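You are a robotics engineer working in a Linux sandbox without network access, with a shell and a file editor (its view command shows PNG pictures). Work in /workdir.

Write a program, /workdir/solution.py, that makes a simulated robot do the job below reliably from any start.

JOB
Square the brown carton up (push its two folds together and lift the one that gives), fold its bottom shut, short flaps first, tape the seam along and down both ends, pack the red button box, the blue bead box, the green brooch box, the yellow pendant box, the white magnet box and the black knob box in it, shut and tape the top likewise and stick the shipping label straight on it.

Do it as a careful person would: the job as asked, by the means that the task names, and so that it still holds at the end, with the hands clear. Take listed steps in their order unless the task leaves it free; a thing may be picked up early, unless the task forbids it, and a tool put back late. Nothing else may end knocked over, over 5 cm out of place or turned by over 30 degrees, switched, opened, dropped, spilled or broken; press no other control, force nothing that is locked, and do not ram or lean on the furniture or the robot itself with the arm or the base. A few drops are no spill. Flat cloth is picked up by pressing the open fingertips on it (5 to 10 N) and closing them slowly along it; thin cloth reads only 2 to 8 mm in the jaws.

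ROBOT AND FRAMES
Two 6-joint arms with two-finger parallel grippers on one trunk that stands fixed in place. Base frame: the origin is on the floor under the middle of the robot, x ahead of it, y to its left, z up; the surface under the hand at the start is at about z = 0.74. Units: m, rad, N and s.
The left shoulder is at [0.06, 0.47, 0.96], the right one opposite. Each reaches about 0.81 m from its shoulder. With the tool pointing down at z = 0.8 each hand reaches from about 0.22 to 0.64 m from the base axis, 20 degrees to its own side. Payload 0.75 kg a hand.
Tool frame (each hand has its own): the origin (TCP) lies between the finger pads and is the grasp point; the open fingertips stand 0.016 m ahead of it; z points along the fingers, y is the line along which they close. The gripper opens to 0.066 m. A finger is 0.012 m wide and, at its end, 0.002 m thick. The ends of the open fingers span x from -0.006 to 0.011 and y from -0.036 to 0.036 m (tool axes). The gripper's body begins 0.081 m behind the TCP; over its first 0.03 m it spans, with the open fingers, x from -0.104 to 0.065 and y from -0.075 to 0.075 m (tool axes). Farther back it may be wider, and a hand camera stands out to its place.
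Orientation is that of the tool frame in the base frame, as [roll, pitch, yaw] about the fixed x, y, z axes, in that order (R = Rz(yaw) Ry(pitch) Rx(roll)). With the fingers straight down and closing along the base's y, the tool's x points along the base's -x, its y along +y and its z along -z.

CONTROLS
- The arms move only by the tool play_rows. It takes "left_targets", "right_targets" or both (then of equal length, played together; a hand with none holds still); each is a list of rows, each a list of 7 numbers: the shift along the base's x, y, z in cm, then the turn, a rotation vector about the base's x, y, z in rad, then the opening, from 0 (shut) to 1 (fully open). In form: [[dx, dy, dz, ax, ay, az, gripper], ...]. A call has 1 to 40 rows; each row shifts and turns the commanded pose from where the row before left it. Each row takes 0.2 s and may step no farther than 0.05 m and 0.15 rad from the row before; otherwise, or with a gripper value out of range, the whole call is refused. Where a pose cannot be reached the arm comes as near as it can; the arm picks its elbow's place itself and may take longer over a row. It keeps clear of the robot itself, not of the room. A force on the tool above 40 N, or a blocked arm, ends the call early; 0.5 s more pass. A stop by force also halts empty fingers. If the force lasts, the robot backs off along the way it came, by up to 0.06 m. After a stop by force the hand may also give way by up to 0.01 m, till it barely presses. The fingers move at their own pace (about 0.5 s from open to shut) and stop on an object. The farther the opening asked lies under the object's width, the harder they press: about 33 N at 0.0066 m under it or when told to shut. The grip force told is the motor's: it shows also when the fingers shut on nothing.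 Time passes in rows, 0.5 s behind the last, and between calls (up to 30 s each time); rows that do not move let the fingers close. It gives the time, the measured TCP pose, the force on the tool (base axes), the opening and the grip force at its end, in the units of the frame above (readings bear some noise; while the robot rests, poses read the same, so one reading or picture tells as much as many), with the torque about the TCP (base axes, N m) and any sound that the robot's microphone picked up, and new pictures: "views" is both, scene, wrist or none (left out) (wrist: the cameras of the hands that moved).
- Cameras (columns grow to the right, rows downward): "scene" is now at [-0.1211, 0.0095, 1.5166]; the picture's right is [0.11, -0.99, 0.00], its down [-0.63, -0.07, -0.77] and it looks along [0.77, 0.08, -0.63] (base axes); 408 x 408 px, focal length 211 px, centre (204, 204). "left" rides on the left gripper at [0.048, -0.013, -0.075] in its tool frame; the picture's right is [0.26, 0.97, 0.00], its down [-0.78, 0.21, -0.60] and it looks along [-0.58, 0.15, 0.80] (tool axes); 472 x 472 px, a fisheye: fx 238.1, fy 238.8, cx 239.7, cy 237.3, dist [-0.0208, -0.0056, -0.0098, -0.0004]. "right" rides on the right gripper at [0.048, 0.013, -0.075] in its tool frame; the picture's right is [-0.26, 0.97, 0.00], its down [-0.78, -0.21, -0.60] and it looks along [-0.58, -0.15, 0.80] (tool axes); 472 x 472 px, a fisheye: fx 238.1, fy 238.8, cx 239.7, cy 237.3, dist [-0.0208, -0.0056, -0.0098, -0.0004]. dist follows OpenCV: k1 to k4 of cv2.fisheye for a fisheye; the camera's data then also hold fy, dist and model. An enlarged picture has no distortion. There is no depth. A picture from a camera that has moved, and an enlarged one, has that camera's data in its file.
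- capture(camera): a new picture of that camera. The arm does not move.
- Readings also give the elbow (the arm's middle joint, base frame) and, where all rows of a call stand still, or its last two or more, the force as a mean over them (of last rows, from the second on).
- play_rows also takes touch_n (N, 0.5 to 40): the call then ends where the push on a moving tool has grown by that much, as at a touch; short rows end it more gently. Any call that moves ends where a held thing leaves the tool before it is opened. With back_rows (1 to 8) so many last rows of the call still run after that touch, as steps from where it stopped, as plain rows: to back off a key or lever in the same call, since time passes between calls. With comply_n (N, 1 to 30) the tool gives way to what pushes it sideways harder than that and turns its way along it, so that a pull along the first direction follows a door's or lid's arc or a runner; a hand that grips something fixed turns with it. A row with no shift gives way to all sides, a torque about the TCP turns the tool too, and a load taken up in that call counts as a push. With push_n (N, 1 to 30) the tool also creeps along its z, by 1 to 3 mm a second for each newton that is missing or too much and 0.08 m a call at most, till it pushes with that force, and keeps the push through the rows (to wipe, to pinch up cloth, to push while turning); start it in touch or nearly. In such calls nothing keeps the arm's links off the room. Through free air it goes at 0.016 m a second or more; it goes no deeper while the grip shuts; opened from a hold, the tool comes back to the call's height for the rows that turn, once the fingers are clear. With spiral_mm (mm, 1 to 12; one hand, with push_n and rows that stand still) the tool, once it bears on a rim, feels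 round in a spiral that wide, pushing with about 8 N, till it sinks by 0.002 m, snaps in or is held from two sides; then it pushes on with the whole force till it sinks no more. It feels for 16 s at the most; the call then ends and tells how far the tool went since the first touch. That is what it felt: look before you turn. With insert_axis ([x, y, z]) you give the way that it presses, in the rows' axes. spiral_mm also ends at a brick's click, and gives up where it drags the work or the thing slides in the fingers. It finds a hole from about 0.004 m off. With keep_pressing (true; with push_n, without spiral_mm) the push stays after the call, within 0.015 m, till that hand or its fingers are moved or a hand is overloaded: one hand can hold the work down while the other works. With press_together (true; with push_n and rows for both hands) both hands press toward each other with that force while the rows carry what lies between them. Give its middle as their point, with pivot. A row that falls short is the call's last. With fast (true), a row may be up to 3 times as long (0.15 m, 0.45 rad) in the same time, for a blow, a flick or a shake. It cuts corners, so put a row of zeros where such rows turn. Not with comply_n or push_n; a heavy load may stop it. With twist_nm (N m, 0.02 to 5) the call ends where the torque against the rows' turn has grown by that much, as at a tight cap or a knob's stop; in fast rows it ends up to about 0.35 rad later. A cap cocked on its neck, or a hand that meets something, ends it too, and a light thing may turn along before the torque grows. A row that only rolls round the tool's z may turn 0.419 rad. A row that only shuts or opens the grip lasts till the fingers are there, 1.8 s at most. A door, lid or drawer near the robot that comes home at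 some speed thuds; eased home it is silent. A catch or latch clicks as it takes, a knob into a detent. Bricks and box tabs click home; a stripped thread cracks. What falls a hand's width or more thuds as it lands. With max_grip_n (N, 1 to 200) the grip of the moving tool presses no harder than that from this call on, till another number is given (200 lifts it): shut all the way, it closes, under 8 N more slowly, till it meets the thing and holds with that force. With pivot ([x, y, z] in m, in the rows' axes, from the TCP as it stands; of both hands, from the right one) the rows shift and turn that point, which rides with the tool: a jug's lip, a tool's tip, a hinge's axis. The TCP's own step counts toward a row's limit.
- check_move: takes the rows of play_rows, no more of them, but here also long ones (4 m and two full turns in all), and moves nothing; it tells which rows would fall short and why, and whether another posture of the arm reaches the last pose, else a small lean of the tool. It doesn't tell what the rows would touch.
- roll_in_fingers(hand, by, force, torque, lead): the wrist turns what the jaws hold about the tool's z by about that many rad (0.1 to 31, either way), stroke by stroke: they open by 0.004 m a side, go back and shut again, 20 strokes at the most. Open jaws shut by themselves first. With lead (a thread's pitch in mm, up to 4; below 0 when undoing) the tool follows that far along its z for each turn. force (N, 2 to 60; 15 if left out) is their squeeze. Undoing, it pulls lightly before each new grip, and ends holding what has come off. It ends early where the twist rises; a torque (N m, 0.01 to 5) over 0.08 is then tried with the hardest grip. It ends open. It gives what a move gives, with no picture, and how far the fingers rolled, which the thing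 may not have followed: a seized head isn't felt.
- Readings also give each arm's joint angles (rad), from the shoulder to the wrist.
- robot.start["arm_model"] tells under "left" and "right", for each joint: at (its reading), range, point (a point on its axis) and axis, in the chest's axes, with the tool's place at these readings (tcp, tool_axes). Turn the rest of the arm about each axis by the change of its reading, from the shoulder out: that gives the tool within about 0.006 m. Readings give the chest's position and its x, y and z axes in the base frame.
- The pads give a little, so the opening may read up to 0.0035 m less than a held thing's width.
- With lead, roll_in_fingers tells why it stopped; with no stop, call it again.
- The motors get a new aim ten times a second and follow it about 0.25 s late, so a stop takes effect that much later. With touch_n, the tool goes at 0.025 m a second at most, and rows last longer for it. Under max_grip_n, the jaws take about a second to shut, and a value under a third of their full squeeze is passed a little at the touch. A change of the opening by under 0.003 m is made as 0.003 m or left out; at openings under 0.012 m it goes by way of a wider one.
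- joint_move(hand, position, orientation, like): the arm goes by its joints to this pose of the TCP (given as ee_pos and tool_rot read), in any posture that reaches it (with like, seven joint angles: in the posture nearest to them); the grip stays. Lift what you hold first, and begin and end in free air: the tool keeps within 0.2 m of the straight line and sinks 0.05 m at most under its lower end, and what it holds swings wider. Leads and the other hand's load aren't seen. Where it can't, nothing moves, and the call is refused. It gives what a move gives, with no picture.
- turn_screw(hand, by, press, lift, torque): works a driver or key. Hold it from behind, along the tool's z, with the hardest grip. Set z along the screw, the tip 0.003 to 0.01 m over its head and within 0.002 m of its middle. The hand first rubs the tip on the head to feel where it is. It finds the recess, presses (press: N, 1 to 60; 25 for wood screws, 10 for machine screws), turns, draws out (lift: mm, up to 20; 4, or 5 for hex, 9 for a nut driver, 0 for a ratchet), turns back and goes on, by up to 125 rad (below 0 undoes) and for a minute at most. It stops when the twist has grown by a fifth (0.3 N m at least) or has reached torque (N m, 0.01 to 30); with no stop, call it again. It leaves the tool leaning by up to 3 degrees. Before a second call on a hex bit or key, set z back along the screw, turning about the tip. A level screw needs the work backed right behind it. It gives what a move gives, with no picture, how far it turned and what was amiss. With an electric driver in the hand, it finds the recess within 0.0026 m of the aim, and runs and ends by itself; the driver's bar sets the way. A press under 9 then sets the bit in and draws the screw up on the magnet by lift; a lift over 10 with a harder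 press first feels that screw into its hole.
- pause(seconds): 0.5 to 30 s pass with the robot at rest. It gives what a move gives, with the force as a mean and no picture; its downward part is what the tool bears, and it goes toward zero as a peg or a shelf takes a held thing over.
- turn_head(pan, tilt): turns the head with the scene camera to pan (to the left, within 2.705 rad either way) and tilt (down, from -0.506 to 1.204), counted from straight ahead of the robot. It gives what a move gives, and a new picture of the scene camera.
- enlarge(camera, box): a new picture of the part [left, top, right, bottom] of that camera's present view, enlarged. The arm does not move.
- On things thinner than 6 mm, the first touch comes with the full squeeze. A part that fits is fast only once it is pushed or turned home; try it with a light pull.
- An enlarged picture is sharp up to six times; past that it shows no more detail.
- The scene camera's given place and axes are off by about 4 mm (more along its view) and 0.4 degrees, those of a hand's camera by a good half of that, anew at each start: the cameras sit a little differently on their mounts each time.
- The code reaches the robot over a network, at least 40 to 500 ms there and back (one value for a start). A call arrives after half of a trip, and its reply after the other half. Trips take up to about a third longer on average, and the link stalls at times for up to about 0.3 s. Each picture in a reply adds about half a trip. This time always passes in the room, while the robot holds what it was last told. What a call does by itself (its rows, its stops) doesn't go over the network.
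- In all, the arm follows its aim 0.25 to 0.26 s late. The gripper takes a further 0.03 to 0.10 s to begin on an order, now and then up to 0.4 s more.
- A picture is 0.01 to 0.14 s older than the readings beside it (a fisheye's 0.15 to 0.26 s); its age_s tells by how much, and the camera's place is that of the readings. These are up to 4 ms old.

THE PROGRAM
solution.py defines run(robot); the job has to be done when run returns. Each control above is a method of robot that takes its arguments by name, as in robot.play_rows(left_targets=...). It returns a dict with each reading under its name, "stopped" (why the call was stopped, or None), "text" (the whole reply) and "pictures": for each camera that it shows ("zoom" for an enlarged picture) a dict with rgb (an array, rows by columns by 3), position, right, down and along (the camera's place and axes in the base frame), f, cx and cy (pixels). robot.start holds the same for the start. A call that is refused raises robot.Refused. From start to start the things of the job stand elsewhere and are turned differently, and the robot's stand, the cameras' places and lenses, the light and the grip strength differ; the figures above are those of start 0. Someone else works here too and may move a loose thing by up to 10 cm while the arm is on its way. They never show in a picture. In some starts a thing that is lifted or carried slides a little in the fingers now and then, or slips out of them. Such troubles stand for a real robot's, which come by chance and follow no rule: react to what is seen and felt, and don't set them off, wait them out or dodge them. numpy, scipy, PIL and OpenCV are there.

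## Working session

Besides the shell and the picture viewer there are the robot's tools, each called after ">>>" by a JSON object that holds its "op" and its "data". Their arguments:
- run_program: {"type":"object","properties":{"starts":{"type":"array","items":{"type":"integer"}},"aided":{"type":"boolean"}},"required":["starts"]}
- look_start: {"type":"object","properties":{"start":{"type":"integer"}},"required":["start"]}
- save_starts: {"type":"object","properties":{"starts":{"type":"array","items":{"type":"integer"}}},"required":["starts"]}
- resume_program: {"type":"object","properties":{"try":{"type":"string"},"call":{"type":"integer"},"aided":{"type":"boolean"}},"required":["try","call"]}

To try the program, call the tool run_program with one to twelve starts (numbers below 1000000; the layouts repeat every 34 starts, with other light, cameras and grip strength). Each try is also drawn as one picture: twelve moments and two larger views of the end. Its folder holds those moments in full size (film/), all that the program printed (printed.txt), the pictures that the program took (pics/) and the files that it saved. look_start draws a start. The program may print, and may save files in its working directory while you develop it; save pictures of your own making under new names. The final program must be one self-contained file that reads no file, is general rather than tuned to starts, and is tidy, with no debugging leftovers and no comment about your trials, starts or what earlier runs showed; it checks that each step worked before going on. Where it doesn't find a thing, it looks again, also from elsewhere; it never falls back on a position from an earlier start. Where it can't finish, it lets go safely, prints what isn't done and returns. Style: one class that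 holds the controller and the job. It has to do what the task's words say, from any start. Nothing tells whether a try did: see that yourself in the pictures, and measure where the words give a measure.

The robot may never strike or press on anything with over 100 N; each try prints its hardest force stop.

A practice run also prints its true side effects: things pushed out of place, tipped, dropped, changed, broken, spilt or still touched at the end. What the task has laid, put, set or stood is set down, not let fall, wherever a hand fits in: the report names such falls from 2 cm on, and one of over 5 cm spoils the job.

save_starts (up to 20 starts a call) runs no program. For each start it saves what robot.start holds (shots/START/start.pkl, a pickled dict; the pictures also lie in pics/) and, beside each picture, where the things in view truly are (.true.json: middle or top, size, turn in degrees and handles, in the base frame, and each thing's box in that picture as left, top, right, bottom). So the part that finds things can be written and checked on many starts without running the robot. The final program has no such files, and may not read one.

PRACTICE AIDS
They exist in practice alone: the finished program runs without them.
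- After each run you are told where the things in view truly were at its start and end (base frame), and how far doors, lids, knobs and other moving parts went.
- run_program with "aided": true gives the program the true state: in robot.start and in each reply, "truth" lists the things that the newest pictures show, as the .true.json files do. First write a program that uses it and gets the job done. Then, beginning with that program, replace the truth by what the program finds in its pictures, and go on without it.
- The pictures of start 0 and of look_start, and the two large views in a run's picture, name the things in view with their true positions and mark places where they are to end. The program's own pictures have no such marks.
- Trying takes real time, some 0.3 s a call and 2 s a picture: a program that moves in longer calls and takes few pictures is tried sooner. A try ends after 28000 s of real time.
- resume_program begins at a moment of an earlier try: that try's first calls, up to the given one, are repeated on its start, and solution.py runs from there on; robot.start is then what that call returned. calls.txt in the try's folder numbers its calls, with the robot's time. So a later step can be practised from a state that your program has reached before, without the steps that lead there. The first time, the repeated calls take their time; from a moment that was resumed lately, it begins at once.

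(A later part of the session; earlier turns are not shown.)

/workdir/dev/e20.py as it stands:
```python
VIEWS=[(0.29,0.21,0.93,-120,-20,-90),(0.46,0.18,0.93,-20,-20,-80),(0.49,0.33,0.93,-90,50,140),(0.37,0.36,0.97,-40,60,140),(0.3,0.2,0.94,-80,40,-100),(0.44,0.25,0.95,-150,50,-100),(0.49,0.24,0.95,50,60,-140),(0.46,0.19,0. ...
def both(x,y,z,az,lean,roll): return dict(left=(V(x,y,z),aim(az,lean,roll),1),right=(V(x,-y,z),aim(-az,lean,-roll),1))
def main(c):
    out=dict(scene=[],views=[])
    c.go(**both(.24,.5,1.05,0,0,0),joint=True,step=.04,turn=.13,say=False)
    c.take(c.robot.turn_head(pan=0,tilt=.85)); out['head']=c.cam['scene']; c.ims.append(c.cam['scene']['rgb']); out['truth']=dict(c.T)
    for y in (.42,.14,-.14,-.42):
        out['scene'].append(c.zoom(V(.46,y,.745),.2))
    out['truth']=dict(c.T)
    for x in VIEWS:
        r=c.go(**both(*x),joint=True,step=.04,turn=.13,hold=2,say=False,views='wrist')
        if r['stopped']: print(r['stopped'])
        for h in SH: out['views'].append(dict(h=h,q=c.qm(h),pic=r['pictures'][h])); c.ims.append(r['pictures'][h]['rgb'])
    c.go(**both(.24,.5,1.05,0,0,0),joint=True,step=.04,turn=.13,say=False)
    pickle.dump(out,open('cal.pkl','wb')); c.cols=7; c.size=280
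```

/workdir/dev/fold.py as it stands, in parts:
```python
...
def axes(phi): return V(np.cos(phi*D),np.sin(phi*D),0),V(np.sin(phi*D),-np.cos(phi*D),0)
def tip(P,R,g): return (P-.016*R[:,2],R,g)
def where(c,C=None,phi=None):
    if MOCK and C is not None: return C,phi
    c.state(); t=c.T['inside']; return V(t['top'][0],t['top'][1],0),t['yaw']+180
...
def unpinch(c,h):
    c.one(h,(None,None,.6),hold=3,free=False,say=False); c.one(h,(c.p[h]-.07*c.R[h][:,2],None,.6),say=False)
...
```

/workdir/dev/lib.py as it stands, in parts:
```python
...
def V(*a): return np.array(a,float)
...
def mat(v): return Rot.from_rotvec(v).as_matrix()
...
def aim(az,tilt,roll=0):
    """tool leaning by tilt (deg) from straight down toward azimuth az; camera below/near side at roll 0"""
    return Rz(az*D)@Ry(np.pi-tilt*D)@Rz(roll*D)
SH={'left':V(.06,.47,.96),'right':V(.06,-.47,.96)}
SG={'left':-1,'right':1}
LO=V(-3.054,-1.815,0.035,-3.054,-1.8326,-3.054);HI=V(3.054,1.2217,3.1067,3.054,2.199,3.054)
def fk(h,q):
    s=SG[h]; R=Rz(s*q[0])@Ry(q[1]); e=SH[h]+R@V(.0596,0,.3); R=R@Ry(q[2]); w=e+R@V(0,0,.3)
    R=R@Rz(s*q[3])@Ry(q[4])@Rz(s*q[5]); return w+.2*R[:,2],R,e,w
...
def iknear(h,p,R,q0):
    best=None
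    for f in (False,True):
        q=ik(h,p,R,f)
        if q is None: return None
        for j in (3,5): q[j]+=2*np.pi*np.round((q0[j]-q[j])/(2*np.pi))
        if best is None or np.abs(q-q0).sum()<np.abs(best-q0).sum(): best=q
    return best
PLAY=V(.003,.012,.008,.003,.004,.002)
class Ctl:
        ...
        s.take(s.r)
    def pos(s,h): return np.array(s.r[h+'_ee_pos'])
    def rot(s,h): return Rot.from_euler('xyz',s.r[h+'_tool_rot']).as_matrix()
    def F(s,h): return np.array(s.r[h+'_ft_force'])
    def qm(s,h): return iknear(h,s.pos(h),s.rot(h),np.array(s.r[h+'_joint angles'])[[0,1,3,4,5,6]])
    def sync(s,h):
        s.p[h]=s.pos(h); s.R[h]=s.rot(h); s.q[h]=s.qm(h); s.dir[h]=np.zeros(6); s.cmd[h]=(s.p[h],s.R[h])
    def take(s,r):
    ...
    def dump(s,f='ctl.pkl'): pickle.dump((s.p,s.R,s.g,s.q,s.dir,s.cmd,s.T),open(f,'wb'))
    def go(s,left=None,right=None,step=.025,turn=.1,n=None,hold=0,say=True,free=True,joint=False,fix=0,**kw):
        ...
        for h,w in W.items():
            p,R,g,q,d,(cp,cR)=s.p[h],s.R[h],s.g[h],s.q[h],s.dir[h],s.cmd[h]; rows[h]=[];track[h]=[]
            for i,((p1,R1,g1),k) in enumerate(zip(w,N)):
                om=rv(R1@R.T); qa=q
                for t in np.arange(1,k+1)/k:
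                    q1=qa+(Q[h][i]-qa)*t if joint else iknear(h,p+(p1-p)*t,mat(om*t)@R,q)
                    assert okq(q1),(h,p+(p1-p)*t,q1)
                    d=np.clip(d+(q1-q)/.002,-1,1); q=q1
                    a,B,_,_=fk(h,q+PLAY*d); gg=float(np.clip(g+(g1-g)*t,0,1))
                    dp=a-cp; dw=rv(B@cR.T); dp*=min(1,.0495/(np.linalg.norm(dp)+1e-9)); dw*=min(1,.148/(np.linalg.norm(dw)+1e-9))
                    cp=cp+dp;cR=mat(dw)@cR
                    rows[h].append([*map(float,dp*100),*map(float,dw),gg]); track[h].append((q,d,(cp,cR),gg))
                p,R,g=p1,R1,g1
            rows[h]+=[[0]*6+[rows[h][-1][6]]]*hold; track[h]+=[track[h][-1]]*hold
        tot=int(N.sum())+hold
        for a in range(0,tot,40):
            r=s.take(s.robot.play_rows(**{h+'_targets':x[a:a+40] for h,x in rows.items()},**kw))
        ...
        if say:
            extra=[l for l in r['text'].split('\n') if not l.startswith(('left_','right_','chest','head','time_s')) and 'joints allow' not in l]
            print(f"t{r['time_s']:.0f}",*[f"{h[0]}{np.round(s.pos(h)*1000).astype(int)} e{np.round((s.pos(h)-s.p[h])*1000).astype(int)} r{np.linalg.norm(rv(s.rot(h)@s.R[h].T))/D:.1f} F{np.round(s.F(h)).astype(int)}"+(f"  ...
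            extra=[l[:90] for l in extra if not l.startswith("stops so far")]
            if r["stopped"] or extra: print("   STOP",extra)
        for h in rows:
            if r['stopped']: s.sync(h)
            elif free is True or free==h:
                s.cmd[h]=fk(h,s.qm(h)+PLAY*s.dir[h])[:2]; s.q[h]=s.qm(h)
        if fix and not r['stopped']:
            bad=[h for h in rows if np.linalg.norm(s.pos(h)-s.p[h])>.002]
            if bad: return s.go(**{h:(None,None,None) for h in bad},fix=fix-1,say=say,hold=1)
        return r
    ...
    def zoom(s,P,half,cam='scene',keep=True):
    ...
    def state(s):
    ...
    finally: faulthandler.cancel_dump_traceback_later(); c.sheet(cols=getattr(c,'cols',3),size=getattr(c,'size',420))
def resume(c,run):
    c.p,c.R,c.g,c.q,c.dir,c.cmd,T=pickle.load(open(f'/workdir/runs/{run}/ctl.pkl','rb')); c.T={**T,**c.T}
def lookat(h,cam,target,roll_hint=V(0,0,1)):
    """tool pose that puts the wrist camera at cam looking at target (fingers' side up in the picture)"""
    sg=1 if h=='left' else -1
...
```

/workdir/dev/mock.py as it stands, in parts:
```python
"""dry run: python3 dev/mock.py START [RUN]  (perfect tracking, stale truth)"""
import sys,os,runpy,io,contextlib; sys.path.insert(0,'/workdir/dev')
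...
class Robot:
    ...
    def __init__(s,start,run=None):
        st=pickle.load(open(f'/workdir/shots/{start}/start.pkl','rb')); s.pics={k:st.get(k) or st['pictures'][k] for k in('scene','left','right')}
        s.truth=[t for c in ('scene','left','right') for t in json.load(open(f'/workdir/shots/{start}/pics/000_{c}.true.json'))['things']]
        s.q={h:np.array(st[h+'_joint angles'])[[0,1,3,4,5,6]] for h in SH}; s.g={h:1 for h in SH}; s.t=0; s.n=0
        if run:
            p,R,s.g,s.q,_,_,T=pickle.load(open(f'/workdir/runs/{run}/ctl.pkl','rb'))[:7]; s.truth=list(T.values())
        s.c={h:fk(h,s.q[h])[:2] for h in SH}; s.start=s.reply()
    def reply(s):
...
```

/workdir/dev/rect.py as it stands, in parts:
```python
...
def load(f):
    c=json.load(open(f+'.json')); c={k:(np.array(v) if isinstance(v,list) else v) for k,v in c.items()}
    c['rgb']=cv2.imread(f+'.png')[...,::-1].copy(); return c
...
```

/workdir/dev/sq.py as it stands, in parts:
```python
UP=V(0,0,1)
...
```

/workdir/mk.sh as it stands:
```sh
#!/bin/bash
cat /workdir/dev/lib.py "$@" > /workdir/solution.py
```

```bash
cd /workdir
python3 - <<'E'
s=open('dev/lib.py').read()
s=s.replace("SG={'left':-1,'right':1}","SG={'left':-1,'right':1}\nOFF={h:np.zeros(6) for h in SH}; SHIFT={h:np.zeros(3) for h in SH}")
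s=s.replace("""    def pos(s,h): return np.array(s.r[h+'_ee_pos'])
    def rot(s,h): return Rot.from_euler('xyz',s.r[h+'_tool_rot']).as_matrix()""","""    def pos(s,h): return fk(h,s.qm(h))[0]
    def rot(s,h): return fk(h,s.qm(h))[1]
    def calibrate(s,x,convert=True):
        for h,e in(('left',x[6:21]),('right',x[21:36])):
            OFF[h]=np.array(e[:6]); SHIFT[h]=np.array(e[6:9]); SH[h]=SH[h]+SHIFT[h]
            if convert: s.q[h]=s.q[h]+OFF[h]; s.p[h],s.R[h]=fk(h,s.q[h])[:2]""")
s=s.replace("def qm(s,h): return iknear(h,s.pos(h),s.rot(h),np.array(s.r[h+'_joint angles'])[[0,1,3,4,5,6]])","def qm(s,h): return iknear(h,s.r[h+'_ee_pos']+SHIFT[h],Rot.from_euler('xyz',s.r[h+'_tool_rot']).as_matrix(),np.array(s.r[h+'_joint angles'])[[0,1,3,4,5,6]])+OFF[h]")
s=s.replace("s.cmd[h]=(s.p[h],s.R[h])","s.cmd[h]=told(h,s.q[h])")
s=s.replace("a,B,_,_=fk(h,q+PLAY*d);","a,B=told(h,q+PLAY*d);")
s=s.replace("s.cmd[h]=fk(h,s.qm(h)+PLAY*s.dir[h])[:2];","s.cmd[h]=told(h,s.qm(h)+PLAY*s.dir[h]);")
s=s.replace("PLAY=V(","def told(h,q):\n    p,R=fk(h,q-OFF[h])[:2]; return p-SHIFT[h],R\nPLAY=V(")
s=s.replace("def resume(c,run):\n","def resume(c,run,x=None,convert=False):\n")
s=s.replace("c.T={**T,**c.T}\n","c.T={**T,**c.T}\n    if x is not None: c.calibrate(np.load(f'/workdir/dev/x{x}.npy'),convert)\n")
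open('dev/lib.py','w').write(s)
m=open('dev/mock.py').read()
m=m.replace("s.c={h:fk(h,s.q[h])[:2] for h in SH};","s.c=_ if run else {h:fk(h,s.q[h])[:2] for h in SH}\n        if run: s.q={h:iknear(h,*s.c[h],s.q[h]) for h in SH}\n        pass;")
open('dev/mock.py','w').write(m)
E
cat > dev/e21.py <<'E'
def main(c):
    resume(c,'033_start4',4,True); C,phi=where(c); u,v=axes(phi); zh=.912
    H=C-.073*v+zh*UP; R0=aim(phi+180,45); G=tip(H+.066*u-.002*v+.0*UP,R0,0)[0]
    c.go(left=(G-.1*R0[:,2]+.03*UP,R0,.45),say=False); c.go(left=(G-.07*R0[:,2]+.02*UP,R0,.45),fix=1,say=False)
    c.go(left=[(G+.025*UP,R0,.45),(G,R0,.45)],free=False,step=.012); c.state()
    c.go(left=(None,None,0),hold=4,free=False); c.state(); c.zoom(C+.92*UP,.22)
    unpinch(c,'right'); c.go(right=(V(.42,-.15,1.05),aim(86,45),.4),say=False)
    K=C-.103*u+(zh-.004)*UP
    def at(a,r=.042,out=0):
        t=a*D; return tip(K+.015*v+r*(np.cos(t)*UP+np.sin(t)*u)+(.007+out)*(np.sin(t)*UP-np.cos(t)*u),aim(phi,45),.4)
    c.go(right=at(0,.055,.025),fix=1,say=False)
    for seq in((0,15,30,45),(60,75,90,105)):
        c.go(right=[at(a,.055-.015*a/105) for a in seq],free=False,step=.012); c.state()
    def rot(a,g=0,back=0):
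        Q=mat(u*a*D); return (H+Q@(G-H-back*R0[:,2]),Q@R0,g)
    for seq in((10,20),(30,),(40,),(50,)):
        c.go(left=[rot(a) for a in seq],free=False,step=.012,turn=.08); c.state()
    c.zoom(C+.92*UP,.22)
    c.go(right=[at(60,.05,.02),at(20,.09,.04)],step=.015); c.state()
    K=C+.073*v+zh*UP
    def at(a,r=.05,out=0):
        t=a*D; return tip(K-.03*u+r*(np.cos(t)*UP-np.sin(t)*v)+(.008+out)*(np.sin(t)*UP+np.cos(t)*v),aim(phi,45),0)
    c.go(right=[tip(K-.12*u+.12*UP,aim(phi,45),0),tip(K-.1*u+.1*UP+.03*v,aim(phi,45),0),at(0,.055,.02)],fix=1,say=False)
    for seq in((0,15,30),(45,60),(75,90),(100,),(75,45,30)):
        c.go(right=[at(a,.055-.01*a/90) for a in seq],free=False,step=.012); c.state()
        if seq[-1] in(100,30): c.zoom(C+.92*UP,.22)
    c.dump()
E
./mk.sh dev/sq.py dev/fold.py dev/e21.py && timeout 60 python3 dev/mock.py 4 033_start4
```

```text
mock ok 32 s 42 calls
```

```bash
cd /workdir && wc -l dev/*.py && cat mk.sh lv.sh
```

```text
   17 dev/cal.py
   75 dev/calib.py
   19 dev/e1.py
   19 dev/e10.py
    4 dev/e11.py
   29 dev/e12.py
   16 dev/e13.py
    7 dev/e14.py
   17 dev/e15.py
   29 dev/e16.py
    8 dev/e17.py
   18 dev/e18.py
   13 dev/e19.py
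   19 dev/e2.py
   15 dev/e20.py
   27 dev/e21.py
   27 dev/e3.py
   15 dev/e4.py
   18 dev/e5.py
   34 dev/e6.py
   31 dev/e7.py
    8 dev/e8.py
   19 dev/e9.py
   30 dev/fitcal.py
   46 dev/fold.py
   14 dev/fr.py
   25 dev/fr2.py
   13 dev/gv.py
   14 dev/kin.py
  181 dev/lib.py
   16 dev/mkposes.py
   29 dev/mock.py
    1 dev/poses.py
   16 dev/rect.py
   39 dev/selposes.py
   67 dev/sq.py
  975 total
#!/bin/bash
cat /workdir/dev/lib.py "$@" > /workdir/solution.py
#!/bin/bash
cd /workdir; d=$(ls -dt runs/* | head -1); if [ -f $d/${1:-sheet}.png ]; then cp $d/${1:-sheet}.png v.png; else python3 -c "
import cv2; cv2.imwrite('v.png',cv2.imread('$d/film.png')[600:,120:520])"; echo nosheet; fi; date +%T
```

```bash
cd /workdir && cat dev/lib.py
```

```text
import numpy as np, cv2, pickle, json
from scipy.spatial.transform import Rotation as Rot
np.set_printoptions(precision=4, suppress=True, linewidth=160)
D=np.pi/180
def Rx(a): c,s=np.cos(a),np.sin(a); return np.array([[1,0,0],[0,c,-s],[0,s,c]])
def Ry(a): c,s=np.cos(a),np.sin(a); return np.array([[c,0,s],[0,1,0],[-s,0,c]])
def Rz(a): c,s=np.cos(a),np.sin(a); return np.array([[c,-s,0],[s,c,0],[0,0,1]])
def V(*a): return np.array(a,float)
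def unit(v): v=np.asarray(v,float); return v/np.linalg.norm(v)
def rv(R): return Rot.from_matrix(R).as_rotvec()
def mat(v): return Rot.from_rotvec(v).as_matrix()
def frame(z,y=None,x=None):
    z=unit(z)
    if y is not None:
        x=unit(np.cross(y,z)); y=np.cross(z,x)
    else:
        y=unit(np.cross(z,x)); x=np.cross(y,z)
    return np.c_[x,y,z]
DOWN=np.diag([-1.,1,-1])
def aim(az,tilt,roll=0):
    """tool leaning by tilt (deg) from straight down toward azimuth az; camera below/near side at roll 0"""
    return Rz(az*D)@Ry(np.pi-tilt*D)@Rz(roll*D)
SH={'left':V(.06,.47,.96),'right':V(.06,-.47,.96)}
SG={'left':-1,'right':1}
OFF={h:np.zeros(6) for h in SH}; SHIFT={h:np.zeros(3) for h in SH}
LO=V(-3.054,-1.815,0.035,-3.054,-1.8326,-3.054);HI=V(3.054,1.2217,3.1067,3.054,2.199,3.054)
def fk(h,q):
    s=SG[h]; R=Rz(s*q[0])@Ry(q[1]); e=SH[h]+R@V(.0596,0,.3); R=R@Ry(q[2]); w=e+R@V(0,0,.3)
    R=R@Rz(s*q[3])@Ry(q[4])@Rz(s*q[5]); return w+.2*R[:,2],R,e,w
def ik(h,p,R,flip=False):
    s=SG[h]; w=p-.2*R[:,2]-SH[h]; a=np.arctan2(w[1],w[0]); r=np.hypot(w[0],w[1]); d=np.hypot(r,w[2])
    L1=np.hypot(.0596,.3);L2=.3;b=np.arctan2(.0596,.3)
    c=(d*d-L1*L1-L2*L2)/(2*L1*L2)
    if abs(c)>1: return None
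    e=np.arccos(c); q2=np.arctan2(r,w[2])-np.arctan2(L2*np.sin(e),L1+L2*np.cos(e))-b; q3=e+b
    M=(Rz(a)@Ry(q2+q3)).T@R
    q5=np.arccos(np.clip(M[2,2],-1,1)); q4=np.arctan2(M[1,2],M[0,2]); q6=np.arctan2(M[2,1],-M[2,0])
    if flip: q5=-q5; q4=(q4+2*np.pi)%(2*np.pi)-np.pi; q6=(q6+2*np.pi)%(2*np.pi)-np.pi
    return V(s*a,q2,q3,s*q4,q5,s*q6)
def okq(q): return q is not None and np.all(q>LO) and np.all(q<HI)
def project(c,P):
    d=np.atleast_2d(P)-c['position']; x=d@c['right'];y=d@c['down'];z=d@c['along']
    if c.get('model')=='fisheye':
        r=np.hypot(x,y)+1e-12;t=np.arctan2(r,z);k=c['dist'];td=t*(1+k[0]*t**2+k[1]*t**4+k[2]*t**6+k[3]*t**8)
        return np.c_[c['cx']+c['f']*td*x/r,c['cy']+c['fy']*td*y/r]
    return np.c_[c['cx']+c['f']*x/z,c['cy']+c['f']*y/z]
def ray(c,u,v):
    return unit(c['along']+(u-c['cx'])/c['f']*np.array(c['right'])+(v-c['cy'])/c['f']*np.array(c['down']))
def onz(c,u,v,z):
    d=ray(c,u,v); return c['position']+d*(z-c['position'][2])/d[2]
def iknear(h,p,R,q0):
    best=None
    for f in (False,True):
        q=ik(h,p,R,f)
        if q is None: return None
        for j in (3,5): q[j]+=2*np.pi*np.round((q0[j]-q[j])/(2*np.pi))
        if best is None or np.abs(q-q0).sum()<np.abs(best-q0).sum(): best=q
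    return best
def told(h,q):
    p,R=fk(h,q-OFF[h])[:2]; return p-SHIFT[h],R
PLAY=V(.003,.012,.008,.003,.004,.002)
class Ctl:
    def __init__(s,robot):
        s.robot=robot; s.r=robot.start; s.T={}; s.n=0; s.cam={}; s.ims=[]
        s.p={};s.R={};s.g={};s.q={};s.dir={};s.cmd={}
        for h in SH:
            s.sync(h); s.g[h]=min(1,s.r[h+'_grip_width']/.066); 
            if s.g[h]>.98: s.g[h]=1
            if s.r[h+'_grasp_force']>3: s.g[h]=0
        s.take(s.r)
    def pos(s,h): return fk(h,s.qm(h))[0]
    def rot(s,h): return fk(h,s.qm(h))[1]
    def calibrate(s,x,convert=True):
        for h,e in(('left',x[6:21]),('right',x[21:36])):
            OFF[h]=np.array(e[:6]); SHIFT[h]=np.array(e[6:9]); SH[h]=SH[h]+SHIFT[h]
            if convert: s.q[h]=s.q[h]+OFF[h]; s.p[h],s.R[h]=fk(h,s.q[h])[:2]
    def F(s,h): return np.array(s.r[h+'_ft_force'])
    def qm(s,h): return iknear(h,s.r[h+'_ee_pos']+SHIFT[h],Rot.from_euler('xyz',s.r[h+'_tool_rot']).as_matrix(),np.array(s.r[h+'_joint angles'])[[0,1,3,4,5,6]])+OFF[h]
    def sync(s,h):
        s.p[h]=s.pos(h); s.R[h]=s.rot(h); s.q[h]=s.qm(h); s.dir[h]=np.zeros(6); s.cmd[h]=told(h,s.q[h])
    def take(s,r):
        if 'left_ee_pos' in r: s.r=r
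        for t in r.get('truth') or []: s.T[t['name'].replace('brown carton ','')]=t
        for k,v in (r.get('pictures') or {}).items(): s.cam[k]=v
        return r
    def dump(s,f='ctl.pkl'): pickle.dump((s.p,s.R,s.g,s.q,s.dir,s.cmd,s.T),open(f,'wb'))
    def go(s,left=None,right=None,step=.025,turn=.1,n=None,hold=0,say=True,free=True,joint=False,fix=0,**kw):
        W={h:(list(w) if isinstance(w,list) else [w]) for h,w in(('left',left),('right',right)) if w is not None}
        m=max(len(w) for w in W.values()); N=np.ones(m,int); Q={}
        for h,w in W.items():
            w+= [(None,None,None)]*(m-len(w)); p,R,g,q=s.p[h],s.R[h],s.g[h],s.q[h]; Q[h]=[]
            for i,(p1,R1,g1) in enumerate(w):
                p1=p if p1 is None else np.asarray(p1,float); R1=R if R1 is None else R1; g1=g if g1 is None else g1
                w[i]=(p1,R1,g1); L=np.linalg.norm(p1-p); A=np.linalg.norm(rv(R1@R.T))
                if joint:
                    q1=ik(h,p1,R1,joint=='flip'); assert okq(q1),(h,p1,q1)
                    F=[fk(h,q+(q1-q)*t) for t in np.linspace(0,1,21)]; q=q1; Q[h].append(q1)
                    L=20*max(np.linalg.norm(a[0]-b[0]) for a,b in zip(F,F[1:])); A=20*max(np.linalg.norm(rv(a[1]@b[1].T)) for a,b in zip(F,F[1:]))
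                N[i]=max(N[i],np.ceil(L/step-1e-6),np.ceil(A/turn-1e-6),n or 1); p,R=p1,R1
        rows={};track={}
        for h,w in W.items():
            p,R,g,q,d,(cp,cR)=s.p[h],s.R[h],s.g[h],s.q[h],s.dir[h],s.cmd[h]; rows[h]=[];track[h]=[]
            for i,((p1,R1,g1),k) in enumerate(zip(w,N)):
                om=rv(R1@R.T); qa=q
                for t in np.arange(1,k+1)/k:
                    q1=qa+(Q[h][i]-qa)*t if joint else iknear(h,p+(p1-p)*t,mat(om*t)@R,q)
                    assert okq(q1),(h,p+(p1-p)*t,q1)
                    d=np.clip(d+(q1-q)/.002,-1,1); q=q1
                    a,B=told(h,q+PLAY*d); gg=float(np.clip(g+(g1-g)*t,0,1))
                    dp=a-cp; dw=rv(B@cR.T); dp*=min(1,.0495/(np.linalg.norm(dp)+1e-9)); dw*=min(1,.148/(np.linalg.norm(dw)+1e-9))
                    cp=cp+dp;cR=mat(dw)@cR
                    rows[h].append([*map(float,dp*100),*map(float,dw),gg]); track[h].append((q,d,(cp,cR),gg))
                p,R,g=p1,R1,g1
            rows[h]+=[[0]*6+[rows[h][-1][6]]]*hold; track[h]+=[track[h][-1]]*hold
        tot=int(N.sum())+hold
        for a in range(0,tot,40):
            r=s.take(s.robot.play_rows(**{h+'_targets':x[a:a+40] for h,x in rows.items()},**kw))
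            for h in rows:
                s.q[h],s.dir[h],s.cmd[h],s.g[h]=track[h][min(a+40,tot)-1]; s.p[h],s.R[h]=fk(h,s.q[h])[:2]
            if r['stopped']: break
        if say:
            extra=[l for l in r['text'].split('\n') if not l.startswith(('left_','right_','chest','head','time_s')) and 'joints allow' not in l]
            print(f"t{r['time_s']:.0f}",*[f"{h[0]}{np.round(s.pos(h)*1000).astype(int)} e{np.round((s.pos(h)-s.p[h])*1000).astype(int)} r{np.linalg.norm(rv(s.rot(h)@s.R[h].T))/D:.1f} F{np.round(s.F(h)).astype(int)}"+(f" w{r[h+'_grip_width']*1000:.1f}/{r[h+'_grasp_force']:.0f}" if s.g[h]<.99 else '') for h in rows])
            extra=[l[:90] for l in extra if not l.startswith("stops so far")]
            if r["stopped"] or extra: print("   STOP",extra)
        for h in rows:
            if r['stopped']: s.sync(h)
            elif free is True or free==h:
                s.cmd[h]=told(h,s.qm(h)+PLAY*s.dir[h]); s.q[h]=s.qm(h)
        if fix and not r['stopped']:
            bad=[h for h in rows if np.linalg.norm(s.pos(h)-s.p[h])>.002]
            if bad: return s.go(**{h:(None,None,None) for h in bad},fix=fix-1,say=say,hold=1)
        return r
    def one(s,h,w,**kw): return s.go(**{h:w},**kw)
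    def shot(s,cam='scene'):
        s.take(s.robot.capture(camera=cam)); im=s.cam[cam]['rgb']; s.ims.append(im); return s.cam[cam]
    def zoom(s,P,half,cam='scene',keep=True):
        if cam=='scene' and cam not in s.cam: s.shot(); s.ims.pop()
        c=s.cam.get('scene')
        if cam!='scene':
            c=dict(model='fisheye',f=238.1,fy=238.8,cx=239.7,cy=237.3,dist=[-0.0208,-0.0056,-0.0098,-0.0004],rgb=np.zeros((472,1))); h=cam; R=s.rot(h); sg=1 if h=='left' else -1
            c['position']=s.pos(h)+R@V(.048,-.013*sg,-.075); c['right']=R@V(.26*sg,.97,0); c['down']=R@V(-.78,.21*sg,-.6); c['along']=R@V(-.58,.15*sg,.8)
        u,v=project(c,P)[0]; W=c['rgb'].shape[0]
        k=half/np.linalg.norm(np.asarray(P)-c['position'])*c['f']; k=min(k,W/2)
        u=np.clip(u,k,W-k); v=np.clip(v,k,W-k)
        s.take(s.robot.enlarge(camera=cam,box=[int(u-k),int(v-k),int(u-k)+int(2*k),int(v-k)+int(2*k)]))
        if keep: s.ims.append(s.cam['zoom']['rgb'])
        return s.cam['zoom']
    def sheet(s,name='sheet',cols=3,size=450):
        if not s.ims: return
        a=[cv2.resize(np.ascontiguousarray(i[...,::-1]),(size,size),interpolation=cv2.INTER_CUBIC) for i in s.ims]
        for i,x in enumerate(a): cv2.putText(x,str(i),(4,20),0,.7,(0,255,255),2)
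        cols=min(cols,len(a))
        while len(a)%cols: a.append(a[0]*0)
        cv2.imwrite(name+'.png',np.vstack([np.hstack(a[i:i+cols]) for i in range(0,len(a),cols)])); s.ims=[]
    def state(s):
        t=s.take(s.robot.capture(camera='scene')).get('truth') or []
        o=[]
        for x in t:
            n=x['name']
            if n=='brown carton': o.append(f"C{x['centre']} yaw{x['yaw']} tilt{x.get('tilt')}")
            elif 'now' in x: o.append(''.join(w[0] for w in n.split()[2:])+f"={x['now']:.0f}")
            elif 'inside' in n: o.append(f"in{x['top']} {x['yaw']}")
        print('   ',' '.join(sorted(o)))
    def carton(s):
        t=s.T['inside']; y=t['yaw']*D; return np.array(t['top'])+.042*V(-np.sin(y),np.cos(y),0)
def run(robot):
    import faulthandler,sys
    faulthandler.dump_traceback_later(globals().get('LIMIT',600),exit=True,file=open('hang.txt','w'))
    c=Ctl(robot)
    try: main(c)
    finally: faulthandler.cancel_dump_traceback_later(); c.sheet(cols=getattr(c,'cols',3),size=getattr(c,'size',420))
def resume(c,run,x=None,convert=False):
    c.p,c.R,c.g,c.q,c.dir,c.cmd,T=pickle.load(open(f'/workdir/runs/{run}/ctl.pkl','rb')); c.T={**T,**c.T}
    if x is not None: c.calibrate(np.load(f'/workdir/dev/x{x}.npy'),convert)
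def lookat(h,cam,target,roll_hint=V(0,0,1)):
    """tool pose that puts the wrist camera at cam looking at target (fingers' side up in the picture)"""
    sg=1 if h=='left' else -1
    a=unit(target-cam); dn=unit(roll_hint-a*(a@roll_hint)); W=np.c_[np.cross(dn,a),dn,a]
    A=unit(V(-.58,.15*sg,.8)); r=unit(V(.26*sg,.97,0)); r=unit(r-A*(A@r)); C=np.c_[r,np.cross(A,r),A]
    R=W@C.T; return cam-R@V(.048,-.013*sg,-.075),R
```

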